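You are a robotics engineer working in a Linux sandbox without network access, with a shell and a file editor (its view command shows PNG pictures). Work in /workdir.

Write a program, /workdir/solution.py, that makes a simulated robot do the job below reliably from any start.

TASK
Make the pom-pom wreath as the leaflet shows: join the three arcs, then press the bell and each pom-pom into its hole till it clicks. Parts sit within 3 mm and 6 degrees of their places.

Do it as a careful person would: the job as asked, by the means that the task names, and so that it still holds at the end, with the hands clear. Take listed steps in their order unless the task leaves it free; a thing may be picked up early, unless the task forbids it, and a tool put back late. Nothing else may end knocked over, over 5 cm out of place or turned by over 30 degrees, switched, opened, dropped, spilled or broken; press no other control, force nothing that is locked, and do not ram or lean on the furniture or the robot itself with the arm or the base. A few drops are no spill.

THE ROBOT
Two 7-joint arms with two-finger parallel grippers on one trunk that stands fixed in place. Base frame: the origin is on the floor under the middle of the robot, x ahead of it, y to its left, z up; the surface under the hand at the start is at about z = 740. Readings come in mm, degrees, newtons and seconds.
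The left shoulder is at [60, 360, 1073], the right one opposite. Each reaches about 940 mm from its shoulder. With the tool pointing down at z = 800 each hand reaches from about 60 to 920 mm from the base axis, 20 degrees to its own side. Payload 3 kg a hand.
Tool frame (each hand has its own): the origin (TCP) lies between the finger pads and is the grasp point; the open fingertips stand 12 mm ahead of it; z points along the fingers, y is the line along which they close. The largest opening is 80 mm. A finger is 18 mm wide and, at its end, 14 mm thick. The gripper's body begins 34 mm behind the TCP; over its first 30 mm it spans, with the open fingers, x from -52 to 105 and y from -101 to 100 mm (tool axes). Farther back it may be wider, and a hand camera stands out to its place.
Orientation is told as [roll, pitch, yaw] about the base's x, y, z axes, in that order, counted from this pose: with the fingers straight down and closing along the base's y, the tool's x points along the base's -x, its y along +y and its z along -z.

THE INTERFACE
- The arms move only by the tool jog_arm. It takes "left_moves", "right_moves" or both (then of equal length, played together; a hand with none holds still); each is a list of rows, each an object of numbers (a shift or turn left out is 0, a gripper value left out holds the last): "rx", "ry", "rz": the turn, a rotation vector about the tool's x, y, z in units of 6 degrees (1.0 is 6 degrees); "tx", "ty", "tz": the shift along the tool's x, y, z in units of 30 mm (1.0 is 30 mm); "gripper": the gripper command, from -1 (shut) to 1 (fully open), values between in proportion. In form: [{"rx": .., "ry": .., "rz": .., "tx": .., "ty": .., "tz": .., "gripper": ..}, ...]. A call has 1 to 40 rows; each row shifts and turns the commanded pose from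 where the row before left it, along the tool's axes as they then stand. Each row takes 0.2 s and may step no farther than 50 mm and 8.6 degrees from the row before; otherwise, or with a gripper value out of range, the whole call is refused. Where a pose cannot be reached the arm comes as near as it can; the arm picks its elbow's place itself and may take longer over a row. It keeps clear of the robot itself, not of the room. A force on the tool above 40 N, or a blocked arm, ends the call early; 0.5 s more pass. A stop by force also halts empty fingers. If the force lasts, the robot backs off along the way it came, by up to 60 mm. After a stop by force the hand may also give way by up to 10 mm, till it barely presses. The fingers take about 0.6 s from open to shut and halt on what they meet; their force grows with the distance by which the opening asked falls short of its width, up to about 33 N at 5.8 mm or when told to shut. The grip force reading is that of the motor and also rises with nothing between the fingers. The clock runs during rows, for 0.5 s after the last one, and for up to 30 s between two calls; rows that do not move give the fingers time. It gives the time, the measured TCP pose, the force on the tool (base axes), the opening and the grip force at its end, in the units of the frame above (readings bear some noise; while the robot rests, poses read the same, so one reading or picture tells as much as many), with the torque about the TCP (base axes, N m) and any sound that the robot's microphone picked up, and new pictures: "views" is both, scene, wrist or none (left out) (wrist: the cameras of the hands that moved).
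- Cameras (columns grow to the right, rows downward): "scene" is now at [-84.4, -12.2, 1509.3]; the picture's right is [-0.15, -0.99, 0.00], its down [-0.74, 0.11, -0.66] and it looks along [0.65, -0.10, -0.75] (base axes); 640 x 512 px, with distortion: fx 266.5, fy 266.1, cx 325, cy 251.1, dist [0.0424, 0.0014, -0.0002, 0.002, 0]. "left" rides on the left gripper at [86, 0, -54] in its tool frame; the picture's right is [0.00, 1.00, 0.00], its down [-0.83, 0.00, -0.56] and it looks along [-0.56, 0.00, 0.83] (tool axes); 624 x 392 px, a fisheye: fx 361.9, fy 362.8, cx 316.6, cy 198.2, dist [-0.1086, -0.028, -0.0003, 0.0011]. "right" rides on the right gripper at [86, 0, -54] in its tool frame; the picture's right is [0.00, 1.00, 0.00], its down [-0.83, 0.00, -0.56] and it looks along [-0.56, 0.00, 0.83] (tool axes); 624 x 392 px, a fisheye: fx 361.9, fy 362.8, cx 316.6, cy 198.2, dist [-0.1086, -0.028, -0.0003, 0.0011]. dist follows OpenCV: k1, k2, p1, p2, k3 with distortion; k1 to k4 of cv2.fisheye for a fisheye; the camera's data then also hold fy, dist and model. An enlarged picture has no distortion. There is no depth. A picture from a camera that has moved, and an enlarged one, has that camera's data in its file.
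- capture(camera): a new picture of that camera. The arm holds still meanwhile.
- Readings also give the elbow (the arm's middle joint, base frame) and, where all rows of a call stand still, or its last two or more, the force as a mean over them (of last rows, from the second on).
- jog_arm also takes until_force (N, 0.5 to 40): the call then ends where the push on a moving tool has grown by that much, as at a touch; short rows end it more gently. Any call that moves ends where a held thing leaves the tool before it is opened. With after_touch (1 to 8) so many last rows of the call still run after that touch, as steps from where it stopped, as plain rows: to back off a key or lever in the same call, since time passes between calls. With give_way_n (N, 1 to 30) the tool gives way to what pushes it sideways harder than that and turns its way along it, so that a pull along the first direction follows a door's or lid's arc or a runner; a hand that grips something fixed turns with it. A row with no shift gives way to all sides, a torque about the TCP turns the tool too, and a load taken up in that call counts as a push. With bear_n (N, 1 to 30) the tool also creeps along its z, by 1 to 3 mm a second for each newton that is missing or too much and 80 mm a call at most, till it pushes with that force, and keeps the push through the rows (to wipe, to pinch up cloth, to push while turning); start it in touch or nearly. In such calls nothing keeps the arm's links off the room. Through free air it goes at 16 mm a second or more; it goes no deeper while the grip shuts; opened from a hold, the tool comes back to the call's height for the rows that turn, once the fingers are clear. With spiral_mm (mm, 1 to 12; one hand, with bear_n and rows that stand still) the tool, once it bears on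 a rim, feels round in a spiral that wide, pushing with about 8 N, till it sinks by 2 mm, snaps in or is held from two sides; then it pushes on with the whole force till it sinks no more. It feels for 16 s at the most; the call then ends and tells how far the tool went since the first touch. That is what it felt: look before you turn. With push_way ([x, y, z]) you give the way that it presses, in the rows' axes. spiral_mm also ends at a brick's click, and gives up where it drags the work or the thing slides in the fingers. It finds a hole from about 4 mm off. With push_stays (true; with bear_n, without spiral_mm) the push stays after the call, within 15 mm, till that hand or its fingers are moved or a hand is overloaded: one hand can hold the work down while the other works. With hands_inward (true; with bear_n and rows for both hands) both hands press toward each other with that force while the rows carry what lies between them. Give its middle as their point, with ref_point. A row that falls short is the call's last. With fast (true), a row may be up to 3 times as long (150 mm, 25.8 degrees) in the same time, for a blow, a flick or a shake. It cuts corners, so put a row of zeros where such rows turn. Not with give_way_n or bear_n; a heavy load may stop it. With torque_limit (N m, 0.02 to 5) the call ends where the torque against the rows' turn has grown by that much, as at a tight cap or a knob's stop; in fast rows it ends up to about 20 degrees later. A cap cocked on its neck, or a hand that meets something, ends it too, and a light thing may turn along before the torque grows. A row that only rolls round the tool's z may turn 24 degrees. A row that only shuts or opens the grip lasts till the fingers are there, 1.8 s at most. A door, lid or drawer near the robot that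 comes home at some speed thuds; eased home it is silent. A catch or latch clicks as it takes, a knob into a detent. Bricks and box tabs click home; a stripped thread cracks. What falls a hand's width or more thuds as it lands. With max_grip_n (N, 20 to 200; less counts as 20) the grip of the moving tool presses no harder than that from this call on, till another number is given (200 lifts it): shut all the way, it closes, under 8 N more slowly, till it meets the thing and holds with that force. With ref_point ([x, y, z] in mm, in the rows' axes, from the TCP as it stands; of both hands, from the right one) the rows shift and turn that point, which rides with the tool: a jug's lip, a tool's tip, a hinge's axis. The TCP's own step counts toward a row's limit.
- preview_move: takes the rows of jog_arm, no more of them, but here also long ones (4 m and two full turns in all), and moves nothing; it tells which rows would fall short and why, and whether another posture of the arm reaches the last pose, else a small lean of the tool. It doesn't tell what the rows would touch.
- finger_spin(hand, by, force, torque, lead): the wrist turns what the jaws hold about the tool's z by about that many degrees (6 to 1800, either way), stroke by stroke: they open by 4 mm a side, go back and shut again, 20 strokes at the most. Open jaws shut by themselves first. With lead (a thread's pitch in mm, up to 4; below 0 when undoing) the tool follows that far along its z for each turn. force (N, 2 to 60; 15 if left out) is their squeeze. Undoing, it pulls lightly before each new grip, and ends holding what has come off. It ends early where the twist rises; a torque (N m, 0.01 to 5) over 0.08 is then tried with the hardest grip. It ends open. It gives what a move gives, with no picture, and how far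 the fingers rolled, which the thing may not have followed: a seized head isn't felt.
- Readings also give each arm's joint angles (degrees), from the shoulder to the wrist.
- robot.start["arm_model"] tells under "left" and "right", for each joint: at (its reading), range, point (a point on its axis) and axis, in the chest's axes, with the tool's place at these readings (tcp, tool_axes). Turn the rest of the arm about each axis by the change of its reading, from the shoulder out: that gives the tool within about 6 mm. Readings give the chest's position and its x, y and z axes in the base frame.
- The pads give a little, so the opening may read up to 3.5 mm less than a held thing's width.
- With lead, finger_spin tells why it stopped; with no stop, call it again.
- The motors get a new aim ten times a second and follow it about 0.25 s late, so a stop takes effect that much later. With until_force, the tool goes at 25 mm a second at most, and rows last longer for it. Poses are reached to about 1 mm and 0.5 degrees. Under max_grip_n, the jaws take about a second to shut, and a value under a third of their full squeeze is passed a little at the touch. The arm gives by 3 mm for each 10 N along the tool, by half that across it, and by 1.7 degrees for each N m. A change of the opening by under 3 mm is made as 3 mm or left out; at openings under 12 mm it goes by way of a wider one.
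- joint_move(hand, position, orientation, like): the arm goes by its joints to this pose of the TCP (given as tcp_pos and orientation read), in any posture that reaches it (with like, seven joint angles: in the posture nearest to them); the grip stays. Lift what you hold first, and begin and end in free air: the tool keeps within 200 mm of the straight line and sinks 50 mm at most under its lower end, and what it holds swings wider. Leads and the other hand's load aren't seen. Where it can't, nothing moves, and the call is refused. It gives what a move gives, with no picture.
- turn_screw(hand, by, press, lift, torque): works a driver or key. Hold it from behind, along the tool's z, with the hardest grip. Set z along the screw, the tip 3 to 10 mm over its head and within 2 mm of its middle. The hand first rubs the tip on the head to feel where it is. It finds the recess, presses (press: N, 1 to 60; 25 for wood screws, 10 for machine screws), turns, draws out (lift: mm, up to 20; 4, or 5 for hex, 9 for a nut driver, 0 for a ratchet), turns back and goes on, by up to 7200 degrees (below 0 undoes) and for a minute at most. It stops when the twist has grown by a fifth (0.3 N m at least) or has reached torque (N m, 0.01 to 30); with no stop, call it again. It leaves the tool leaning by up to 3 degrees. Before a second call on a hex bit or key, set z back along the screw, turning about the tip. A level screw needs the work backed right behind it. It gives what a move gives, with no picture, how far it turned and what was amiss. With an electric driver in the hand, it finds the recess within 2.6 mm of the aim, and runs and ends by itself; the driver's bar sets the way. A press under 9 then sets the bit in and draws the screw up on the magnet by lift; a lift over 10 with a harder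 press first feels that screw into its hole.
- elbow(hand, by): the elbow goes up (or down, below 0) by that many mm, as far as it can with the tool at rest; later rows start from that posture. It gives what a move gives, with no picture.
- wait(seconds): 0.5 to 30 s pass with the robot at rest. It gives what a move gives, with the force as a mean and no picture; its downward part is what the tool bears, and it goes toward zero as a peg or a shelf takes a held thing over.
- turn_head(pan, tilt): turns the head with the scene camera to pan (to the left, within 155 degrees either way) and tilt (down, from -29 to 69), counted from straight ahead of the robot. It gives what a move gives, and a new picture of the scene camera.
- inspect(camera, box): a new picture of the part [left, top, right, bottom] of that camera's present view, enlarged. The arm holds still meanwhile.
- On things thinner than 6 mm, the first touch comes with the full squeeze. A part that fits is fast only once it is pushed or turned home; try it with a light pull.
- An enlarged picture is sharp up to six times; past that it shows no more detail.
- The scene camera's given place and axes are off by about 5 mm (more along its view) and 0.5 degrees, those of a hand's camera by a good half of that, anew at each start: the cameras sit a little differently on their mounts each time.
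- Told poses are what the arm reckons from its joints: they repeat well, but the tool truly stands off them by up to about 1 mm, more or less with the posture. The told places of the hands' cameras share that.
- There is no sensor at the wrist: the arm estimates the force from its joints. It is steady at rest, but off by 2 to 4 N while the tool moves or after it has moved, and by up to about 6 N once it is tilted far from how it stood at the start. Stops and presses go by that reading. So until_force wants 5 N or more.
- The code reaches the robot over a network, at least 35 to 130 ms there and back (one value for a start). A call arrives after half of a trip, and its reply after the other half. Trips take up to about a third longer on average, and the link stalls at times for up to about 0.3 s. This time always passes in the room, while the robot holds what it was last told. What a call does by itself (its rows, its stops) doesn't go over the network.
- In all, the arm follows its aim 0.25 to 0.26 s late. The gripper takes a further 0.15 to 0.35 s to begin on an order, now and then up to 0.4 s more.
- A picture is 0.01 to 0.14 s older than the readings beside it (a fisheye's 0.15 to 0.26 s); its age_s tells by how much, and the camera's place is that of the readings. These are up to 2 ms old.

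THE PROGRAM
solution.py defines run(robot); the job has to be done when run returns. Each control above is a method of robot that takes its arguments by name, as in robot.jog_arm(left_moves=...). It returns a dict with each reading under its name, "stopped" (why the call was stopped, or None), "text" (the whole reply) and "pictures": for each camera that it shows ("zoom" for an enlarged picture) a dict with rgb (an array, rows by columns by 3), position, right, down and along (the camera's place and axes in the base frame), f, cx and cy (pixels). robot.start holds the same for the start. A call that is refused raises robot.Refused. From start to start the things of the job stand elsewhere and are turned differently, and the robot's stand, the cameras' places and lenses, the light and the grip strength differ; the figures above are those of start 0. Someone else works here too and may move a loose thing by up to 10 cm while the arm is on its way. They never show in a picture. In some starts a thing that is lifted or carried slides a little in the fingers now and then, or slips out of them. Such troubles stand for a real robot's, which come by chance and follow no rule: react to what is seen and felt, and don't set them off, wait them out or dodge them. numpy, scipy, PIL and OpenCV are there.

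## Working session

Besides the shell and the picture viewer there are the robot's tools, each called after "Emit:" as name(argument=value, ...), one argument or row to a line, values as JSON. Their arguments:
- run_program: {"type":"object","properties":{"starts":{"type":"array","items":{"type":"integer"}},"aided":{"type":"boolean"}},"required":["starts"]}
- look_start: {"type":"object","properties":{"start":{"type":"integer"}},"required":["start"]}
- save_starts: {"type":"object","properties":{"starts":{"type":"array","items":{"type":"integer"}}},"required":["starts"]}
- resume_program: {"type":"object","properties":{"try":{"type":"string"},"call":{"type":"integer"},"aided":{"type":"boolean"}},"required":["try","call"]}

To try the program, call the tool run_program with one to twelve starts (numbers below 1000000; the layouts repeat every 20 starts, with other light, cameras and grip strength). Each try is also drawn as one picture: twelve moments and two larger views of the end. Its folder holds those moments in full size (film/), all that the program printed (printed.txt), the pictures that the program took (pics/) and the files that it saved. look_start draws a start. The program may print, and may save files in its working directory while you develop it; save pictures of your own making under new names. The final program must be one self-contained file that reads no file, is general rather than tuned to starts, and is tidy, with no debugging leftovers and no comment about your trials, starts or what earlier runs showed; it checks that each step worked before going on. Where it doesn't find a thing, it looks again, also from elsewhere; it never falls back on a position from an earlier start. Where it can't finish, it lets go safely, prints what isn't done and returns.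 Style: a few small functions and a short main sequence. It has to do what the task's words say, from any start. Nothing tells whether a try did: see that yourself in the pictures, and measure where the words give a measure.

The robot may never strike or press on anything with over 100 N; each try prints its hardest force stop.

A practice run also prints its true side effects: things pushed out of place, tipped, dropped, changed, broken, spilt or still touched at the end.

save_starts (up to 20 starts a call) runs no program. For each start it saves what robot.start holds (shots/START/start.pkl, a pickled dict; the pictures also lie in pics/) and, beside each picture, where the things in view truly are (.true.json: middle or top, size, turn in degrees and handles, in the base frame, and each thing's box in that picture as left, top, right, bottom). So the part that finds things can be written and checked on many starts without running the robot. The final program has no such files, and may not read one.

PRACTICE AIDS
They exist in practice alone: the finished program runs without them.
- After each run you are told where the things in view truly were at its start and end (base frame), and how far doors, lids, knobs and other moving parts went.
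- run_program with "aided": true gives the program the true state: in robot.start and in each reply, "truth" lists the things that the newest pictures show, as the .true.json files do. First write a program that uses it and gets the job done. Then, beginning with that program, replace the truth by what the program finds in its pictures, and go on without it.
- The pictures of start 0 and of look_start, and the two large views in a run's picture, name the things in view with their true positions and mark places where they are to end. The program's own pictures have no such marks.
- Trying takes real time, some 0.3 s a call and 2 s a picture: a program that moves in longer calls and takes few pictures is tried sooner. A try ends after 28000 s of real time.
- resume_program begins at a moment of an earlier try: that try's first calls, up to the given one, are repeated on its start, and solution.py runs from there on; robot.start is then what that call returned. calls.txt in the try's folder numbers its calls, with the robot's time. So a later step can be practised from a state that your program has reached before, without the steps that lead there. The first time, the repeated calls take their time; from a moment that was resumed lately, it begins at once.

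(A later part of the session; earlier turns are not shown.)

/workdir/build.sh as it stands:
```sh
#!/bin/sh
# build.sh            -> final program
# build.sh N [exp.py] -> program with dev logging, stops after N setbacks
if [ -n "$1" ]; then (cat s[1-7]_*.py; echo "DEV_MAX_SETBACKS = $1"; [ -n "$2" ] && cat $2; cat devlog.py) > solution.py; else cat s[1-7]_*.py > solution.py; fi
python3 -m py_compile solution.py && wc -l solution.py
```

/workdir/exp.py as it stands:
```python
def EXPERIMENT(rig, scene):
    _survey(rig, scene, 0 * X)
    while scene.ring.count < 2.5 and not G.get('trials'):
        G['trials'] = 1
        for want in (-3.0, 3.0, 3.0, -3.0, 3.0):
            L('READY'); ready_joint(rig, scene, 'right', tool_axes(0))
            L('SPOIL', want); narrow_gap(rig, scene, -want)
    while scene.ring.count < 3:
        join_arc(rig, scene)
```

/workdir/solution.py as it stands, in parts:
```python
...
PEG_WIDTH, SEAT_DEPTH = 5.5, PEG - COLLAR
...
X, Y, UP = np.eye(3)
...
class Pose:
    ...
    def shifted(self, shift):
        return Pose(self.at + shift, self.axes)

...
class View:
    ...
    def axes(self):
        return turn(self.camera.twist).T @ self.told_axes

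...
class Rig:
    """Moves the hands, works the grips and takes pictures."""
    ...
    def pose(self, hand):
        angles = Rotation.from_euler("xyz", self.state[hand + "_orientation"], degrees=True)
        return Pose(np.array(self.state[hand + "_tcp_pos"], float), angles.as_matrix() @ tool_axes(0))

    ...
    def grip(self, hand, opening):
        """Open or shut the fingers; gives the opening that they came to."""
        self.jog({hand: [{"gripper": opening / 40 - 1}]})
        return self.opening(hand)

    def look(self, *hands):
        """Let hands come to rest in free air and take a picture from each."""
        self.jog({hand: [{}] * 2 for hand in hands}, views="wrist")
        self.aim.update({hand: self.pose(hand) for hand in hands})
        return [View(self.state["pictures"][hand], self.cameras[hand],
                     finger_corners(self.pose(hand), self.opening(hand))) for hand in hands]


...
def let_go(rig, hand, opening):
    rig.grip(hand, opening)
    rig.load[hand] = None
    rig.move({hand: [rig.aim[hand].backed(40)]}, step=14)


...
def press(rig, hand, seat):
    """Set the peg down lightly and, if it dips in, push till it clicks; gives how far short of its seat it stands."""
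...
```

```bash
cd /workdir && python3 - <<'E'
import re
s=open('t42.py').read()
new='''D={
104:"345 -2 60 413 -111 180 474 -7 -60 329 -18 351 21 435 -127 475 -104 476 21 390 -126 498 -64 328 -64 390 43 498 -19 351 -104 436 44",
105:"348 -61 60 476 -66 -60 415 -170 179 394 -15 354 -38 479 -38 477 -164 331 -77 392 -186 353 -163 331 -123 501 -124 501 -78 438 -186 440 -16",
106:"482 -3 -61 354 -4 58 411 -110 178 477 20 498 -20 498 -65 438 44 393 45 353 24 349 -101 327 -60 432 -126 388 -125 328 -15 474 -104",
107:"345 56 61 473 53 -59 414 -52 -180 390 102 351 79 499 -5 435 102 352 -46 498 41 437 -68 329 -6 329 39 392 -68 475 80 476 -44",
108:"413 5 178 476 116 -62 356 120 58 395 169 390 -1 499 58 330 63 436 -2 355 148 479 144 476 20 331 109 500 104 351 23 440 167",
109:"479 -65 -120 412 45 0 351 -59 119 348 -87 473 -88 496 -48 496 -3 474 37 434 60 390 61 388 -110 433 -110 326 -47 327 -2 350 38",
110:"405 19 59 471 -91 179 533 12 -61 408 -82 411 42 452 65 496 63 536 38 557 -1 388 3 387 -42 556 -46 447 -106 493 -107 533 -85",
111:"540 1 -60 412 -3 60 471 -107 179 387 -15 557 -16 494 -123 533 -101 409 -99 448 -123 534 24 495 47 557 -62 410 25 449 47 386 -60",
112:"542 0 -61 414 -3 59 473 -109 179 536 23 559 -17 389 -15 498 46 495 -125 449 -124 410 -100 535 -102 559 -62 412 24 450 44 388 -60",
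113:"405 -78 122 533 -69 -118 469 33 2 445 48 388 -62 558 -56 407 24 386 -16 536 -96 497 -120 556 -10 532 28 492 50 412 -100 452 -122",
114:"541 17 -61 412 15 59 471 -90 179 493 -105 558 0 451 65 497 64 557 -45 411 43 408 -81 533 -84 387 3 448 -105 536 40 386 -42",
115:"412 -163 -180 472 -49 -60 352 -49 60 497 -108 389 -169 434 -169 474 -146 349 -146 497 -61 475 -22 326 -106 327 -61 350 -22 389 1 434 1"}
'''
s=re.sub(r'D=\{.*?\}\n',new,s,flags=re.S,count=1)
s+="    if s==112: print(d.min(1).round(1), d.argmin(1))\n"
open('t46.py','w').write(s)
E
python3 t46.py; ls runs/038_start112 runs/038_start112/film; ls runs/038_start112/pics | wc -l; cat runs/038_start112/printed.txt; head -5 runs/038_start112/calls.txt
```

```text
104 bwgwrwgwrwgw balls max off 1.5 arcs max off 0.7 mm 0 deg
105 bwgwrwgwrwgw balls max off 2.2 arcs max off 1.7 mm 1 deg
106 bwgwrwgwrwgw balls max off 2.7 arcs max off 1.9 mm 1 deg
107 bwgwrwgwrwgw balls max off 1.9 arcs max off 1.5 mm 1 deg
108 bwgwrwgwrwgw balls max off 2.0 arcs max off 1.7 mm 0 deg
109 bwgwrwgwrwgw balls max off 2.8 arcs max off 1.7 mm 1 deg
110 bwgwrwgwrwgw balls max off 1.9 arcs max off 0.9 mm 0 deg
111 bwgwrwgwrwgw balls max off 1.9 arcs max off 1.4 mm 1 deg
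112 bwgwrwgwrwgw balls max off 3.3 arcs max off 1.7 mm 0 deg
[0.3 0.9 1.2 1.1 1.6 1.1 0.8 1.2 1.9 1.  3.3 0.8] [ 1  0  5  2  9  8  7 10 11  4  3  6]
113 bwgwrwgwrwgw balls max off 1.5 arcs max off 1.0 mm 0 deg
114 bwgwrwgwrwgw balls max off 1.8 arcs max off 1.3 mm 0 deg
115 bwgwrwgwrwgw balls max off 1.5 arcs max off 0.4 mm 0 deg
runs/038_start112:
calls.txt
film
film.png
pics
printed.txt
solution.py

runs/038_start112/film:
00_0s.png
01_59s.png
02_84s.png
03_122s.png
04_169s.png
05_254s.png
06_322s.png
07_442s.png
08_607s.png
09_798s.png
10_885s.png
11_1010s.png
218
Setback: the arm was stopped: stopped in row 5 (right hand): the held thing left the tool; the commanded pose is now the measured one.
Setback: the white pom-pom is not where it was seen.
Not done: the white pom-pom in hole 3 did not click.
1 2.4 s jog_arm
2 4.1 s jog_arm
3 6.8 s jog_arm
4 8.5 s jog_arm
5 10.7 s jog_arm
```

View /workdir/runs/038_start112/film.png

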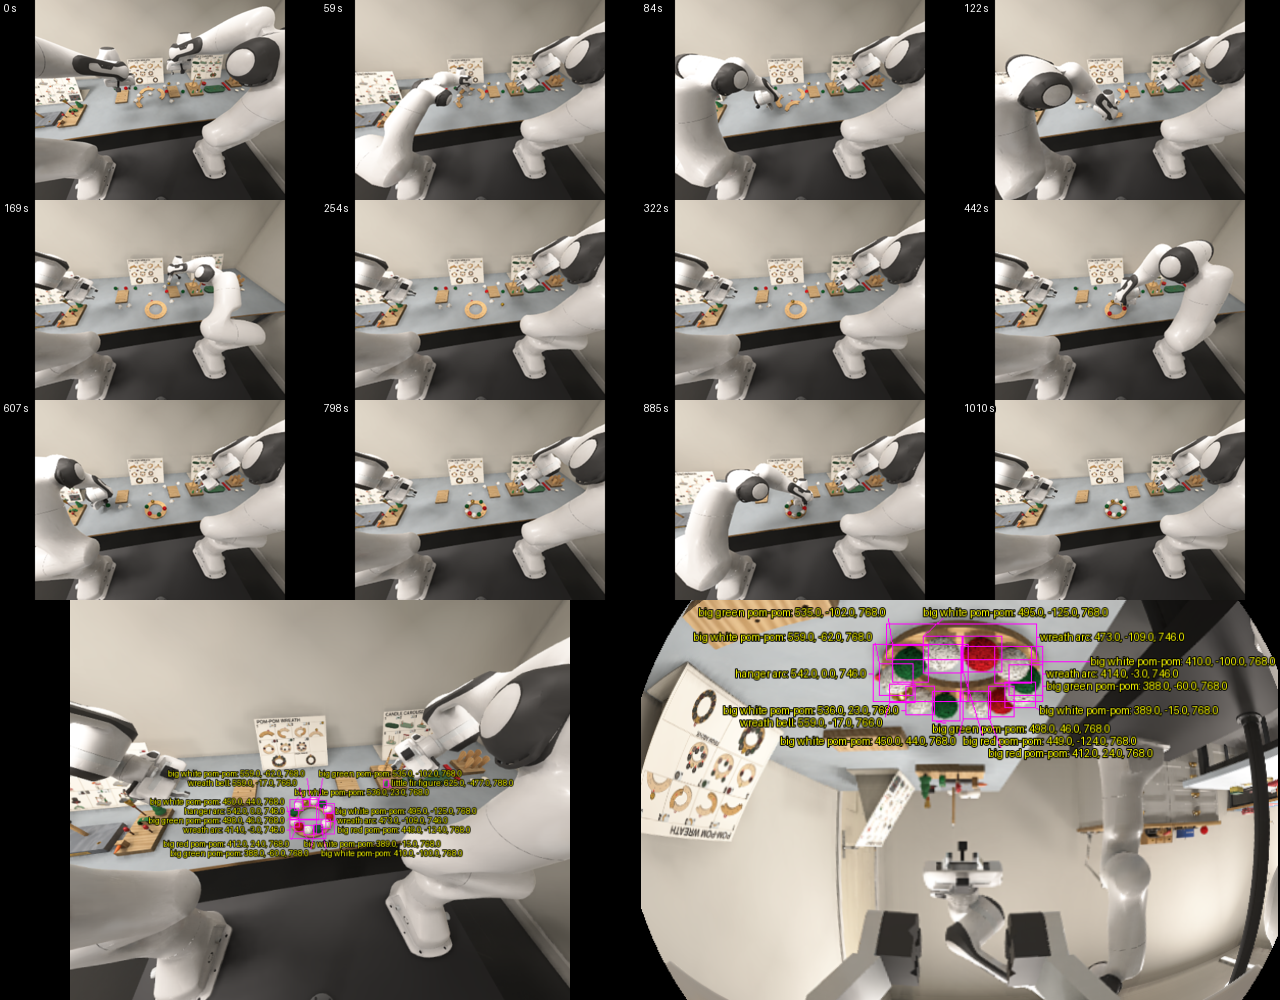

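```bash
cd /workdir && cat resume.py; cat devlog.py
```

```text
# resume.py RUN CALL MAXSETBACKS [exp.py]: builds solution.py that goes on from a dumped state
import sys,glob,zlib,base64,os
f=glob.glob(f'runs/{sys.argv[1]}*/d_state_*_c{sys.argv[2]}.pkl') or glob.glob(f'runs/{sys.argv[1]}*/d_scene_*_c{sys.argv[2]}.pkl')
t='RESUME = %r\nRESUME_CALL = %s\n'%(base64.b64encode(zlib.compress(open(f[0],'rb').read())),sys.argv[2])
if len(sys.argv)>4: t+=open(sys.argv[4]).read()
open('/tmp/res.py','w').write(t); os.system(f'./build.sh {sys.argv[3]} /tmp/res.py')


# ================= DEV ONLY =================
import pickle, time, traceback, os, zlib
np.set_printoptions(precision=1, suppress=True, linewidth=200)
LOG = open('log.txt', 'w'); TILES = []; G = {}
def L(*a):
    print('%6.1f c%d' % (G['rig'].state['time_s'], G.get('calls', 0)), *a, file=LOG, flush=True)
def tile(view, b, text, half=42, step=0.6):
    P, ax = facing(view, b.at, half, step); rgb, seen = view.sample(P); im = np.ascontiguousarray(np.clip(rgb*np.where(seen,1,.75)[...,None], 0, 255).astype(np.uint8)); n = len(im)//2; D = np.linalg.norm(b.at-view.at)
    for a in range(0,360,20): cv2.ellipse(im, (n*16, n*16), (int(b.radius/step*16),)*2,0,a,a+6, (0, 0, 255), 1, cv2.LINE_AA, 4)
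    m = b.peg*(b.radius+12)@ax.T; m = m[:2]*D/(D+m[2])/step
    cv2.circle(im, (int(round(n+m[1])), int(round(n+m[0]))), 1, (0, 160, 0) if b.peg_is_sure else (255, 0, 255), -1)
    cv2.putText(im, text, (2, 11), 0, .38, (255, 255, 0), 1); cv2.putText(im, '%.0f' % G['rig'].state['time_s'], (2, 136), 0, .38, (255, 255, 0), 1)
    TILES.append(im)
def save_tiles():
    if TILES:
        T = TILES+[TILES[0]*0]*(-len(TILES) % 10)
        cv2.imwrite('tiles.png', np.vstack([np.hstack(T[i:i+10]) for i in range(0, len(T), 10)])[..., ::-1])
def wrap(name, after=None, before=None):
    f = globals()[name]
    def g(*a, **k):
        if before: before(*a, **k)
        G['in'] = G.get('in', []) + [name]
        try: r = f(*a, **k)
        finally: G['in'] = G['in'][:-1]
        if after: after(r, *a, **k)
        return r
    globals()[name] = g
def eul(p): return Rotation.from_matrix(p.axes@tool_axes(0).T).as_euler('xyz', degrees=True)
def el(b): return np.degrees(np.arcsin(b.peg[2]))
def dump(tag, *things):
    pickle.dump(plain(things), open('d_%s_%04d_c%d.pkl' % (tag, G['rig'].state['time_s'], G.get('calls', 0)), 'wb'))
def plain(x):
    if isinstance(x, View): return ('View', dict(x.picture), plain(x.camera), x.clear)
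    if isinstance(x, (Ball, Arc, Pose, Scene, Camera)): return (type(x).__name__, {k: plain(v) for k, v in vars(x).items()})
    if isinstance(x, (list, tuple)): return [plain(v) for v in x]
    if isinstance(x, dict): return {k: plain(v) for k, v in x.items()}
    return x
def b_obs(ball, view, scene, reach=30):
    G['was'] = ball.at.copy(), ball.peg.copy()
    if reach > 20: G['pre'] = plain((ball, view, scene.wood_heights().astype(np.uint16)))
def a_obs(r, ball, view, scene, reach=30):
    if reach > 20:
        L('  observe', ball.kind, r, ball.at, 'moved', ball.at-G['was'][0], 'peg %.0f el %.0f' % (bearing(ball.peg), el(ball)), 'turned %.0f' % np.degrees(np.arccos(np.clip(ball.peg@G['was'][1], -1, 1))), ball.peg_is_sure, '%.0f' % np.max(ball.evidence))
        tile(view, ball, 'obs el%.0f z%.0f' % (el(ball), ball.at[2]) if r else 'NOT SEEN')
        tr = [x for x in G['rig'].state.get('truth', []) if ball.kind in x['name'] and np.linalg.norm(x['centre']-ball.at) < 20]
        if tr: L('     truth', tr[0]['centre'], 'el', tr[0]['tilt']-90, 'err', ball.at+6*ball.peg-tr[0]['centre'])
        if tr or not r or not ball.peg_is_sure: open('d_obs_%04d.pkz' % G['rig'].state['time_s'], 'wb').write(zlib.compress(pickle.dumps(G['pre']+[tr]), 1))
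wrap('observe', a_obs, b_obs)
def a_sight(r, view, ball):
    if G['in'][-1:] == ['hand_over']:
        L('  taker sees', None if r is None else (r-ball.at)); tile(view, ball if r is None else replace(ball, at=r), 'take' if r is not None else 'take NONE'); dump('take', view, ball)
wrap('sight_held_ball', a_sight)
def a_tip(r, view, ball):
    h = [h for h in HANDS if G['rig'].cameras[h] is view.camera][0]; inv = G['rig'].pose(h).inverse(); dump('tip', view, ball, G['rig'].pose(h))
    if r is None: L('  tip NONE'); tile(view, ball, 'tip NONE'); return
    L('  tip', h, inv.to_base(r), 'off', inv.to_base(r)-inv.to_base(ball.tip)); tile(view, replace(ball, at=ball.at+r-ball.tip), 'tip')
wrap('find_tip', a_tip)
def a_fit(r, view, frame, count, *a, **k):
    f, shown = r; hs = ARC_FRAME_HOLES[:4*count]; m = hs[shown].mean(0) if len(shown) else hs.mean(0)
    if G['in'][-1:] == ['gap_error']: return
    L('  fit', ''.join(G['in'][-1:]), count, shown, 'moved', f.to_base(m)-frame.to_base(m), Rotation.from_matrix(f.axes@frame.axes.T).as_rotvec(degrees=True))
    if 'find_hole' not in G['in']: dump('fit', view, frame, count)
wrap('fit_frame', a_fit)
wrap('grasp', lambda r, rig, scene, plan, thing, *width: L('  grasped', plan.hand, r.at, eul(r), 'err', r.at-plan.poses[0].at, 'w', rig.opening(plan.hand), 'cost %.0f' % plan.cost))
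def a_survey(r, rig, scene, sway):
    L('survey', [(np.round(a.centre[:2]).tolist(), round(float(a.angle)), a.count, a.has_loop) for a in scene.all_arcs()], ' '.join('%s%d,%d%s' % (b.kind[0], *b.at[:2], '' if b.peg_is_sure else '?') for b in scene.balls))
    dump('scene', scene, [rig.cameras[h] for h in HANDS])
wrap('survey', a_survey)
wrap('gap_error', lambda r, *a: L('  GAP %.2f' % r))
wrap('choose_site', lambda r, *a: L('site', r.centre, r.angle))
for n in ('lay_hanger', 'join_arc', 'hand_over', 'stand_clear', 'carry_arc', 'find_hole', 'look_at_ring', 'look_at_arc'):
    wrap(n, before=(lambda *a, n=n, **k: L(n)) if n in ('lay_hanger', 'join_arc', 'stand_clear', 'carry_arc') else None)
wrap('join_arc', before=lambda rig, scene: dump('state', scene, [rig.cameras[h] for h in HANDS]))
def b_lower(rig, hand, pose): G['seat'] = pose
wrap('lower_arc', before=b_lower)
wrap('fit_ball', before=lambda rig, scene, kind, k: (L('fit_ball', kind, k), dump('state', scene, [rig.cameras[h] for h in HANDS]), save_tiles()))
wrap('lay_ball_aside', before=lambda rig, scene, b: L(' aside', b.kind, b.at, 'el %.0f' % el(b), b.peg_is_sure))
def b_press(rig, hand, pose): G['seat'] = pose; G['hand'] = hand
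wrap('press', lambda r, rig, hand, pose: (L('  press', 'snap' in rig.sounds, 'short %.1f' % r, 'yaw %.0f' % eul(pose)[2]), G.__setitem__('miss', G.get('miss', 0)+('snap' not in rig.sounds))), b_press)
_jog = Rig.jog
def jog(self, rows, **o):
    G['calls'] = G.get('calls', 0)+1
    r = _jog(self, rows, **o); s = self.state
    extra = ['touch' if 'changed by as much' in l else l[:150] for l in s['text'].split('\n') if not l.startswith(('left_', 'right_', 'chest', 'head', 'time_s')) and 'joints allow' not in l and l.strip() and 'picture' not in l and 'stops so far' not in l]
    h = list(rows)[0]; where = G['in'][-1] if G.get('in') else ''
    if (extra or s['stopped'] or where == 'lower_arc' or where == 'press') and not (extra == ['touch'] and where == 'lay_ball_aside'):
        L('   jog', where, h, (self.pose(h).at-G['seat'].at) if where in ('press', 'lower_arc') else self.pose(h).at, Rotation.from_matrix(self.pose(h).axes@G['seat'].axes.T).as_rotvec(degrees=True) if where in ('press', 'lower_arc') else '', 'F', s[h+'_ft_force'], 'w', s[h+'_grip_width'], extra or s['stopped'] or '')
    J = G.setdefault('joints', []); J.append([s['time_s']]+list(s['left_joint angles'])+list(s['right_joint angles'])+list(s['left_elbow'])+list(s['right_elbow']))
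    return r
Rig.jog = jog
_unwind = Rig.unwind
def unwind(self, hand):
    G['calls'] = G.get('calls', 0)+1; was = self.state[hand+'_joint angles'][:3]; _unwind(self, hand)
    if abs(was[2]) > 60 or self.strayed(hand) > 15 or self.state['stopped']: L('  unwind', hand, was, self.state[hand+'_joint angles'][:3], self.state['stopped'] or '')
Rig.unwind = unwind
_init = Rig.__init__
def init(self, robot): _init(self, robot); G['rig'] = self
Rig.__init__ = init
_sb = Setback.__init__
def sbinit(self, *a):
    _sb(self, *a); L('SETBACK', *a, G.get('in')); G['nsb'] = G.get('nsb', 0)+1
    if G['nsb'] > int(DEV_MAX_SETBACKS): raise SystemError('too many setbacks: %s' % a)
Setback.__init__ = sbinit
def unplain(x):
    if isinstance(x, tuple):
        o = object.__new__(globals()[x[0]]); vars(o).update({k: unplain(v) for k, v in x[1].items()}); return o
    if isinstance(x, list): return [unplain(v) for v in x]
    if isinstance(x, dict): return {k: unplain(v) for k, v in x.items()}
    return x
if 'RESUME' in globals():
    import base64, zlib
    _scene, _cams = unplain(pickle.loads(zlib.decompress(base64.b64decode(RESUME))))
    if _scene.ring: _scene.site = _scene.ring
    for k, v in vars(Scene()).items(): vars(_scene).setdefault(k, v)
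    _Scene, _survey, _stand = Scene, survey, stand_clear
    def init2(self, robot): init(self, robot); self.cameras = dict(zip(HANDS, _cams)); G['calls'] = RESUME_CALL
    Rig.__init__ = init2
    def survey(rig, scene, sway):
        if scene.fixed is None:
            vars(scene).update(vars(_scene))
            if 'EXPERIMENT' in globals(): EXPERIMENT(rig, scene); raise SystemError('too many setbacks: experiment over')
        else: _survey(rig, scene, sway)
_run = run
def run(robot):
    try: _run(robot)
    except Exception:
        e = traceback.format_exc(); L(e.splitlines()[-1] if 'too many setb' in e else e); print(e.splitlines()[-1][:150])
    finally:
        save_tiles(); np.save('joints.npy', np.array(G.get('joints', []))); print('time', G['rig'].state['time_s'], 'misses', G.get('miss', 0))
```

```bash
cd /workdir && ls runs/038_start112/pics | grep png | tr '\n' ' '; echo; awk '{printf "%s:%s ", $1, $2}' runs/038_start112/calls.txt | cut -c1-6000; grep -v 'jog_arm$' runs/038_start112/calls.txt | head -40
```

```text
000_left.png 000_right.png 000_scene.png 002_left.png 002_right.png 005_left.png 005_right.png 007_left.png 007_right.png 010_left.png 010_right.png 013_left.png 013_right.png 015_left.png 015_right.png 020_left.png 032_left.png 035_left.png 047_left.png 061_left.png 063_left.png 071_left.png 079_left.png 084_right.png 087_right.png 094_right.png 102_right.png 105_right.png 117_right.png 126_left.png 126_right.png 128_left.png 128_right.png 131_left.png 131_right.png 133_left.png 133_right.png 135_left.png 135_right.png 138_left.png 138_right.png 143_right.png 154_right.png 162_left.png 171_left.png 173_left.png 184_right.png 195_right.png 202_left.png 210_left.png 212_left.png 222_left.png 233_left.png 240_right.png 248_right.png 250_right.png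 260_right.png 271_right.png 278_left.png 286_left.png 288_left.png 298_left.png 308_left.png 316_right.png 323_right.png 325_right.png 337_left.png 347_left.png 355_right.png 362_right.png 364_right.png 378_left.png 385_right.png 393_right.png 395_right.png 404_right.png 411_left.png 419_left.png 421_left.png 448_left.png 455_right.png 462_right.png 464_right.png 476_left.png 483_right.png 491_right.png 493_right.png 503_right.png 510_left.png 517_left.png 519_left.png 530_right.png 534_left.png 534_right.png 536_left.png 536_right.png 538_left.png 538_right.png 540_left.png 540_right.png 542_left.png 542_right.png 544_left.png 544_right.png 548_right.png 558_right.png 565_left.png 573_left.png 576_left.png 
1:2.4 2:4.1 3:6.8 4:8.5 5:10.7 6:11.7 7:14.3 8:16.0 9:19.3 10:20.3 11:23.4 12:24.4 13:28.0 14:53.2 15:54.2 16:55.3 17:57.5 18:59.2 19:60.8 20:63.4 21:65.4 22:67.0 23:68.2 24:69.6 25:70.6 26:72.5 27:73.5 28:74.8 29:77.0 30:78.7 31:80.2 32:81.9 33:83.9 34:85.0 35:86.2 36:88.8 37:89.8 38:91.1 39:93.3 40:95.0 41:96.6 42:98.8 43:100.8 44:102.0 45:103.2 46:107.4 47:108.4 48:111.1 49:112.1 50:113.3 51:115.5 52:117.2 53:118.8 54:122.0 55:123.0 56:124.3 57:126.7 58:127.5 59:128.7 60:129.8 61:131.3 62:132.3 63:135.8 64:138.0 65:142.2 66:143.2 67:145.6 68:146.6 69:147.8 70:150.0 71:151.9 72:153.5 73:155.9 74:156.9 75:158.2 76:160.6 77:161.4 78:162.4 79:163.6 80:165.0 81:166.0 82:169.4 83:170.4 84:171.7 85:173.8 86:175.6 87:177.1 88:180.3 89:182.3 90:183.3 91:184.5 92:190.0 93:190.9 94:192.1 95:194.3 96:195.5 97:197.2 98:198.6 99:203.4 100:207.2 101:208.2 102:210.8 103:212.6 104:215.3 105:217.1 106:219.6 107:221.4 108:225.4 109:227.1 110:230.1 111:231.1 112:234.7 113:254.1 114:258.4 115:259.4 116:260.7 117:262.9 118:264.6 119:266.2 120:270.0 121:272.0 122:273.2 123:274.4 124:276.4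 125:277.4 126:278.5 127:280.7 128:281.9 129:283.5 130:286.4 131:289.4 132:291.1 133:293.0 134:294.9 135:296.1 136:297.3 137:299.5 138:303.5 139:305.7 140:306.7 141:308.2 142:309.2 143:310.3 144:311.7 145:313.7 146:315.1 147:315.9 148:317.1 149:318.2 150:321.5 151:324.1 152:325.1 153:326.3 154:328.5 155:330.2 156:331.8 157:334.3 158:336.3 159:337.3 160:338.5 161:341.9 162:342.9 163:344.0 164:346.2 165:347.4 166:349.0 167:353.0 168:355.2 169:356.2 170:358.1 171:359.8 172:360.9 173:362.1 174:364.5 175:367.3 176:368.3 177:369.7 178:370.7 179:371.8 180:373.2 181:375.3 182:376.7 183:377.5 184:378.6 185:379.8 186:385.0 187:386.0 188:387.4 189:389.6 190:391.3 191:392.9 192:395.5 193:397.5 194:398.7 195:399.9 196:404.5 197:405.5 198:406.6 199:408.8 200:410.0 201:411.6 202:414.6 203:416.9 204:417.9 205:419.9 206:421.9 207:423.0 208:424.2 209:426.6 210:430.0 211:431.0 212:432.4 213:433.4 214:434.5 215:435.9 216:437.9 217:439.3 218:440.1 219:441.2 220:442.4 221:449.3 222:450.3 223:451.6 224:453.8 225:455.5 226:457.1 227:462.3 228:464.3 229:465.7 230:466.9 231:472.6 232:473.5 233:474.7 234:476.9 235:478.1 236:479.6 237:485.6 238:487.8 239:488.8 240:490.5 241:491.7 242:492.9 243:494.1 244:497.1 245:500.5 246:501.5 247:503.0 248:503.9 249:505.0 250:506.4 251:508.6 252:510.0 253:510.8 254:511.8 255:513.1 256:517.7 257:518.7 258:520.1 259:522.3 260:524.0 261:525.6 262:528.4 263:530.4 264:531.6 265:532.8 266:535.0 267:536.0 268:537.1 269:539.3 270:540.5 271:542.1 272:545.1 273:548.0 274:549.8 275:551.7 276:553.4 277:554.5 278:555.7 279:557.9 280:560.4 281:561.4 282:562.8 283:563.8 284:565.0 285:566.4 286:568.4 287:569.8 288:570.6 289:571.6 290:572.8 291:575.6 292:577.4 293:580.2 294:581.2 295:582.5 296:584.6 297:586.3 298:587.9 299:593.0 300:594.9 301:596.1 302:597.3 303:603.0 304:604.0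 305:605.0 306:607.2 307:608.4 308:610.0 309:613.2 310:615.4 311:616.4 312:618.6 313:620.3 314:621.9 315:623.1 316:625.3 317:628.1 318:629.1 319:630.5 320:631.5 321:632.6 322:634.0 323:636.0 324:636.8 325:638.0 326:640.2 327:641.6 328:642.4 329:643.4 330:644.6 331:647.5 332:651.3 333:652.3 334:653.5 335:655.6 336:656.8 337:658.4 338:662.4 339:664.6 340:665.6 341:667.4 342:669.1 343:670.3 344:671.5 345:673.7 346:676.5 347:677.5 348:679.1 349:680.1 350:681.1 351:682.5 352:684.5 353:685.9 354:686.7 355:687.9 356:689.1 357:691.4 358:692.4 359:693.6 360:695.8 361:696.9 362:698.5 363:701.1 364:703.3 365:704.3 366:706.1 367:708.0 368:709.2 369:710.4 370:712.6 371:716.0 372:717.0 373:718.4 374:719.4 375:720.5 376:721.9 377:723.9 378:725.2 379:726.6 380:727.6 381:728.6 382:729.4 383:730.9 384:732.4 385:733.4 386:734.8 387:736.2 388:737.2 389:738.0 390:739.5 391:741.0 392:742.0 393:743.4 394:744.8 395:745.7 396:746.5 397:747.7 398:748.9 399:752.8 400:753.8 401:755.0 402:757.1 403:758.3 404:759.9 405:762.9 406:765.2 407:766.2 408:768.2 409:769.9 410:771.1 411:772.3 412:774.5 413:779.9 414:780.9 415:782.4 416:783.4 417:784.5 418:785.9 419:787.9 420:789.3 421:790.1 422:791.2 423:792.4 424:797.9 425:799.5 426:802.5 427:803.5 428:804.6 429:806.8 430:807.8 431:809.4 432:812.4 433:814.7 434:815.7 435:817.7 436:819.4 437:820.6 438:821.8 439:824.0 440:828.1 441:830.9 442:831.9 443:833.3 444:834.3 445:835.4 446:836.8 447:838.8 448:840.2 449:841.0 450:842.0 451:843.2 452:848.6 453:849.6 454:850.8 455:853.0 456:854.1 457:855.7 458:860.8 459:863.1 460:864.1 461:865.9 462:867.6 463:868.8 464:870.0 465:872.2 466:875.6 467:876.6 468:878.0 469:879.0 470:880.1 471:881.5 472:883.5 473:884.9 474:885.6 475:886.8 476:888.0 477:891.7 478:894.8 479:895.8 480:897.3 481:900.1 482:903.7 483:904.7 484:907.2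 485:909.0 486:911.0 487:912.0 488:914.6 489:916.3 490:919.5 491:920.5 492:923.5 493:924.5 494:928.1 495:943.9 496:944.9 497:946.2 498:948.4 499:950.3 500:951.9 501:956.1 502:958.1 503:959.3 504:960.5 505:963.3 506:964.3 507:965.5 508:967.7 509:968.9 510:970.5 511:974.9 512:977.1 513:978.0 514:979.9 515:981.2 516:982.4 517:983.6 518:985.8 519:990.1 520:992.3 521:993.3 522:994.7 523:995.7 524:996.8 525:998.2 526:1000.2 527:1001.6 528:1003.0 529:1003.8 530:1005.0 531:1006.2 532:1007.6 533:1010.4 
64 138.0 s joint_move
113 254.1 s joint_move
138 303.5 s joint_move
292 577.4 s joint_move
425 799.5 s joint_move
440 828.1 s joint_move
519 990.1 s joint_move
```

```bash
cd /workdir && python3 - <<'E'
import cv2,numpy as np
d='runs/038_start112/pics/'
n=['404_right','411_left','419_left','421_left','462_right','464_right']
I=[cv2.imread(d+x+'.png') for x in n]
for i,x in zip(I,n): cv2.putText(i,x,(5,20),0,.6,(0,255,255),2)
cv2.imwrite('v/a.png',np.vstack([np.hstack(I[i:i+2]) for i in (0,2,4)]))
E
cat > /tmp/probe.py <<'E'

def run(robot):
    rig = Rig(robot); hand = 'left'
    seat = rig.pose(hand).shifted(-(SEAT_DEPTH + 5) * UP)
    _jog = rig.jog
    def jog(rows, **o):
        r = _jog(rows, **o); s = rig.state
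        print(np.round(rig.pose(hand).at - seat.at, 1), np.round(Rotation.from_matrix(rig.pose(hand).axes @ seat.axes.T).as_rotvec(degrees=True), 1), 'F', s[hand+'_ft_force'], 'T', s[hand+'_ft_torque'], 'w', s[hand+'_grip_width'], rig.sounds, (s['stopped'] or '')[:30])
        return r
    rig.jog = jog
    print(seat.at, np.round(seat.axes, 2).tolist(), [t for t in robot.start.get('truth', [])][:0])
    rig.aim[hand], rig.sounds = rig.pose(hand), ""
    for tries_left in (2, 1, 0):
        short = press(rig, hand, seat); print('short', short)
        if "snap" in rig.sounds or not tries_left: break
        rig.grip(hand, 46); rig.grip(hand, 0)
    let_go(rig, hand, 50)
    rig.look(hand)
    for t in rig.state.get('truth', []):
        if abs(t['centre'][0] - 450) < 60 and abs(t['centre'][1] - 44) < 60: print({k: v for k, v in t.items() if k != 'box'})
E
cat s[1-7]_*.py /tmp/probe.py > solution.py
```

```text
(no output)
```

View /workdir/v/a.png

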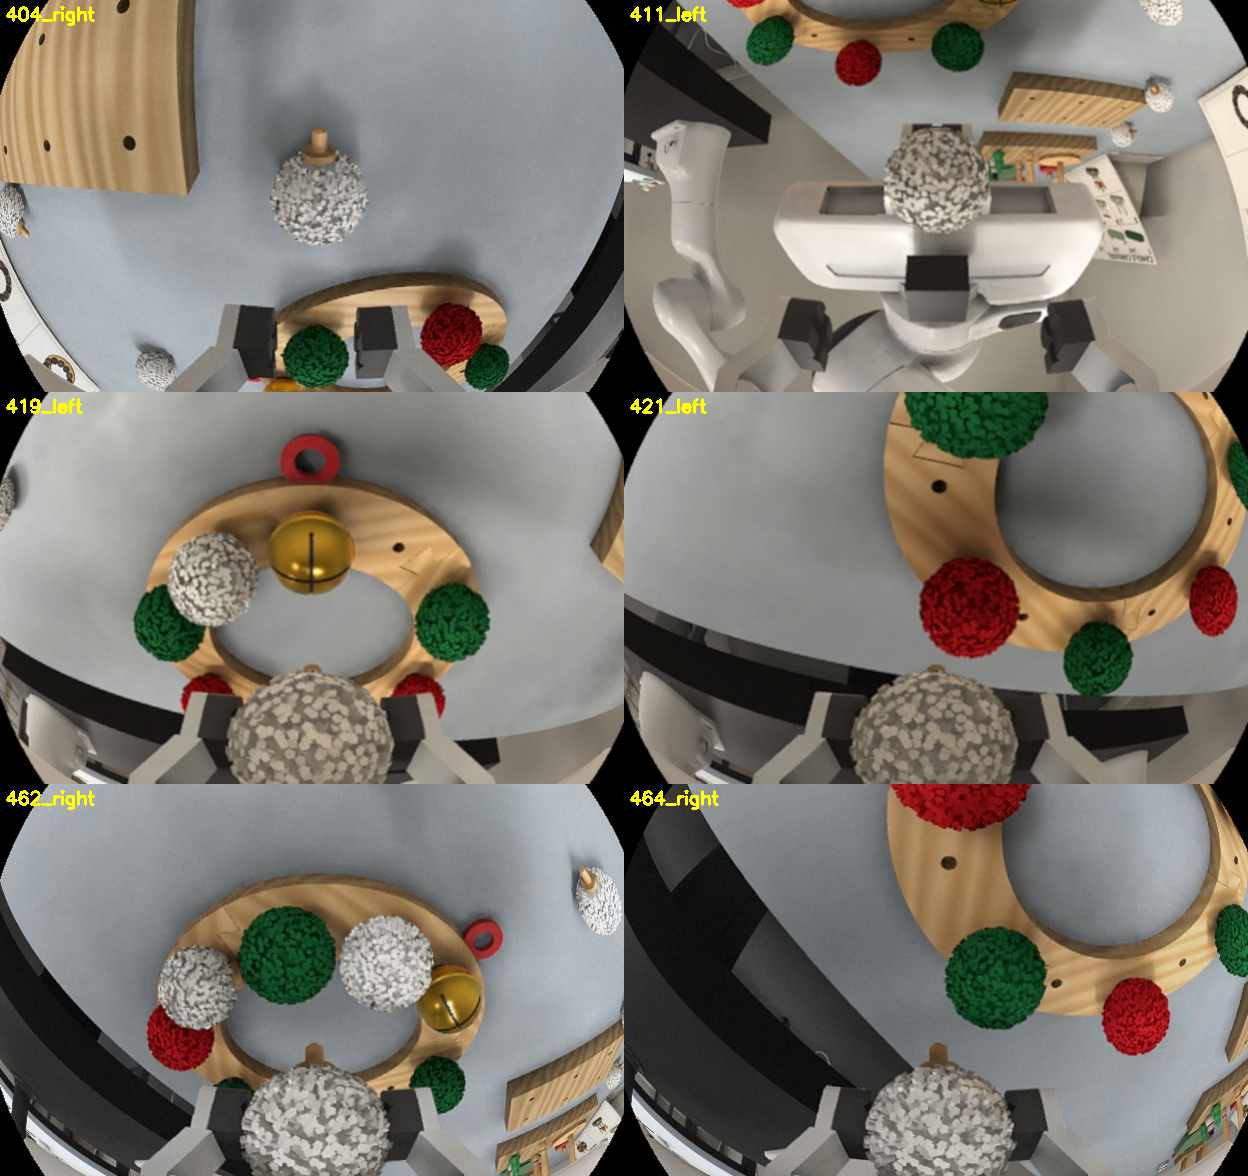

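Emit:
resume_program(
  try="038_start112",
  call=376,
  aided=true,
)

```text
start 112: the program ran to its end; ended at 752 s after 24 calls; force stops 0; side effects: none; picture: runs/039_start112/film.png
truly, at the start (base frame, mm): hanger arc middle [776.0, 40.0, 746.0], turned -75.0 degrees; wreath arc middle [604.0, 122.0, 746.0], turned -7.0 degrees; wreath arc middle [684.0, -126.0, 746.0], turned -178.0 degrees; big white pom-pom middle [669.0, 126.0, 772.0], turned -104.0 degrees; wreath bell middle [844.0, -241.0, 758.0], turned 78.0 degrees; big white pom-pom middle [586.0, 160.0, 772.0], turned 32.0 degrees; big green pom-pom middle [676.0, -386.0, 760.0], turned -56.0 degrees; big white pom-pom middle [785.0, -176.0, 760.0], turned 140.0 degrees; big red pom-pom middle [825.0, 291.0, 760.0], turned 53.0 degrees; big white pom-pom middle [678.0, 5.0, 760.0], turned 126.0 degrees; big green pom-pom middle [834.0, 396.0, 760.0], turned -74.0 degrees; big white pom-pom middle [830.0, -357.0, 760.0], turned -30.0 degrees; big red pom-pom middle [692.0, -191.0, 759.0], turned -88.0 degrees; big white pom-pom middle [542.0, -220.0, 760.0], turned -86.0 degrees; big green pom-pom middle [807.0, 178.0, 760.0], turned 75.0 degrees; pom-pom block middle [695.0, -270.0, 751.0], turned -90.0 degrees
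truly, at the end (base frame, mm): hanger arc middle [541.0, -5.0, 746.0], turned -60.0 degrees; wreath arc middle [413.0, -11.0, 746.0], turned 60.0 degrees; wreath arc middle [473.0, -115.0, 746.0], turned -180.0 degrees; big white pom-pom middle [535.0, 18.0, 768.0], turned 119.0 degrees; wreath bell middle [558.0, -22.0, 766.0], turned 104.0 degrees; big white pom-pom middle [542.0, 226.0, 760.0], turned 29.0 degrees; big green pom-pom middle [497.0, 40.0, 768.0], turned -27.0 degrees; big white pom-pom middle [785.0, -176.0, 760.0], turned 140.0 degrees; big red pom-pom middle [450.0, -130.0, 768.0], turned 157.0 degrees; big white pom-pom middle [678.0, 5.0, 760.0], turned 126.0 degrees; big green pom-pom middle [536.0, -107.0, 768.0], turned 61.0 degrees; big white pom-pom middle [830.0, -357.0, 760.0], turned -30.0 degrees; big red pom-pom middle [410.0, 16.0, 768.0], turned -90.0 degrees; big white pom-pom middle [442.0, 42.0, 769.0], turned -155.0 degrees; big green pom-pom middle [388.0, -68.0, 768.0], turned 132.0 degrees; little fir figure middle [625.0, -477.0, 788.0], turned -90.0 degrees
.2 -0.4  0.3] F [-6.5, 3.3, 25.2] T [-0.01, 0.02, 0.19] w 39.2  
[ 1.5 -0.4  2.6] [-0.1 -0.4  0.3] F [-5.8, 5.3, 28.5] T [0.09, -0.03, 0.22] w 39.2  
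[ 1.3 -0.1  3.1] [-0.5 -0.7  0.7] F [0.7, -1.5, 0.4] T [0.17, -0.34, 0.26] w 39.2  
short 2.6000000000000227
[ 0.7 -0.4  2.5] [-0.6 -0.5  0.7] F [-0.2, -0.5, -0.3] T [0.04, -0.23, 0.19] w 46.3  
[ 1.7 -0.1  2.5] [-0.6 -0.5  0.7] F [-0.6, -1.0, -0.6] T [0.05, -0.23, 0.22] w 39.1  
[0.  0.  2.4] [-0.5 -0.   0.3] F [0.2, -1.1, -0.5] T [0.13, -0.19, 0.21] w 39.1  
[ 0.6 -0.6  1. ] [-0.6 -0.3  0.2] F [-0.9, -1.0, 10.5] T [0.03, -0.08, 0.16] w 39.1  
[ 0.5 -0.5 -0.9] [-0.7 -0.2  0.2] F [-4.7, 1.0, 20.7] T [-0.04, -0.08, 0.14] w 39.1  
[ 1.5 -0.3 -1.2] [-0.7 -0.4  0.2] F [-6.3, 2.9, 28.3] T [0.0, -0.13, 0.16] w 39.1  
[ 1.2 -0.4 -0.6] [-1.1 -0.3  0.6] F [0.9, -1.6, 0.6] T [-0.02, -0.01, 0.16] w 39.1  
short -1.2000000000000455
[ 1.5 -0.1 -1.3] [-1.1 -0.3  0.6] F [1.3, 0.1, -0.7] T [-0.12, -0.05, 0.2] w 46.3  
[ 1.5 -0.1 -1.2] [-1.1 -0.3  0.6] F [1.2, -0.8, -0.7] T [-0.09, -0.05, 0.19] w 35.3  
[-0.1  0.5  2.7] [-0.5  0.1  0.6] F [-0.7, -0.4, -2.0] T [0.14, -0.22, 0.16] w 35.3  
[-0.2  0.5 -1.8] [-0.6  0.   0.6] F [-1.3, -0.6, 5.0] T [0.04, -0.18, 0.23] w 35.3  
[ 0.  -0.4 -2.5] [-0.4 -0.2  0.3] F [-4.4, 1.4, 17.5] T [0.04, -0.14, 0.04] w 35.1  
[ 0.4 -0.4 -4. ] [-0.7 -0.2  0.3] F [-6.1, 3.1, 23.1] T [-0.16, -0.2, 0.12] w 34.7  
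[ 1.3  0.7 -6.2] [-0.4 -0.   0.4] F [-3.2, 6.1, 24.4] T [-0.1, 0.1, 0.26] w 33.1  
[ 3.1 -0.1 -8.4] [-1.  -0.8  0.5] F [-2.5, 1.7, 21.4] T [-0.12, -0.44, 0.31] w 30.2  
[ 3.   0.1 -8.1] [-1.2 -1.   0.8] F [0.1, -0.2, -0.7] T [-0.04, -0.2, 0.33] w 30.1  
short -8.399999999999977
[ 2.9  0.2 -8.1] [-1.2 -0.9  0.7] F [0.2, 0.6, -1.2] T [-0.04, -0.19, 0.35] w 50.0  
[ 8.   2.6 31.1] [-1.2 -0.9  0.8] F [-1.0, -0.3, -1.1] T [0.04, -0.32, 0.23] w 50.0  
[ 8.   2.5 31. ] [-1.2 -0.9  0.7] F [-0.7, -0.1, -0.8] T [0.0, -0.34, 0.21] w 50.0  
{'name': 'wreath arc', 'centre': [413.0, -11.0, 746.0], 'size': [190.0, 81.0, 12.0], 'yaw': 60.0, 'tilt': 0, 'foot_top_z': [740.0, 752.0]}
{'name': 'big green pom-pom', 'centre': [497.0, 40.0, 768.0], 'size': [40.0, 40.0, 52.0], 'yaw': -27.0, 'tilt': 3, 'foot_top_z': [741.0, 795.0]}
{'name': 'big red pom-pom', 'centre': [410.0, 16.0, 768.0], 'size': [40.0, 40.0, 52.0], 'yaw': -90.0, 'tilt': 3, 'foot_top_z': [741.0, 795.0]}
{'name': 'big white pom-pom', 'centre': [442.0, 42.0, 769.0], 'size': [40.0, 40.0, 52.0], 'yaw': -155.0, 'tilt': 55, 'foot_top_z': [732.0, 805.0]}
```

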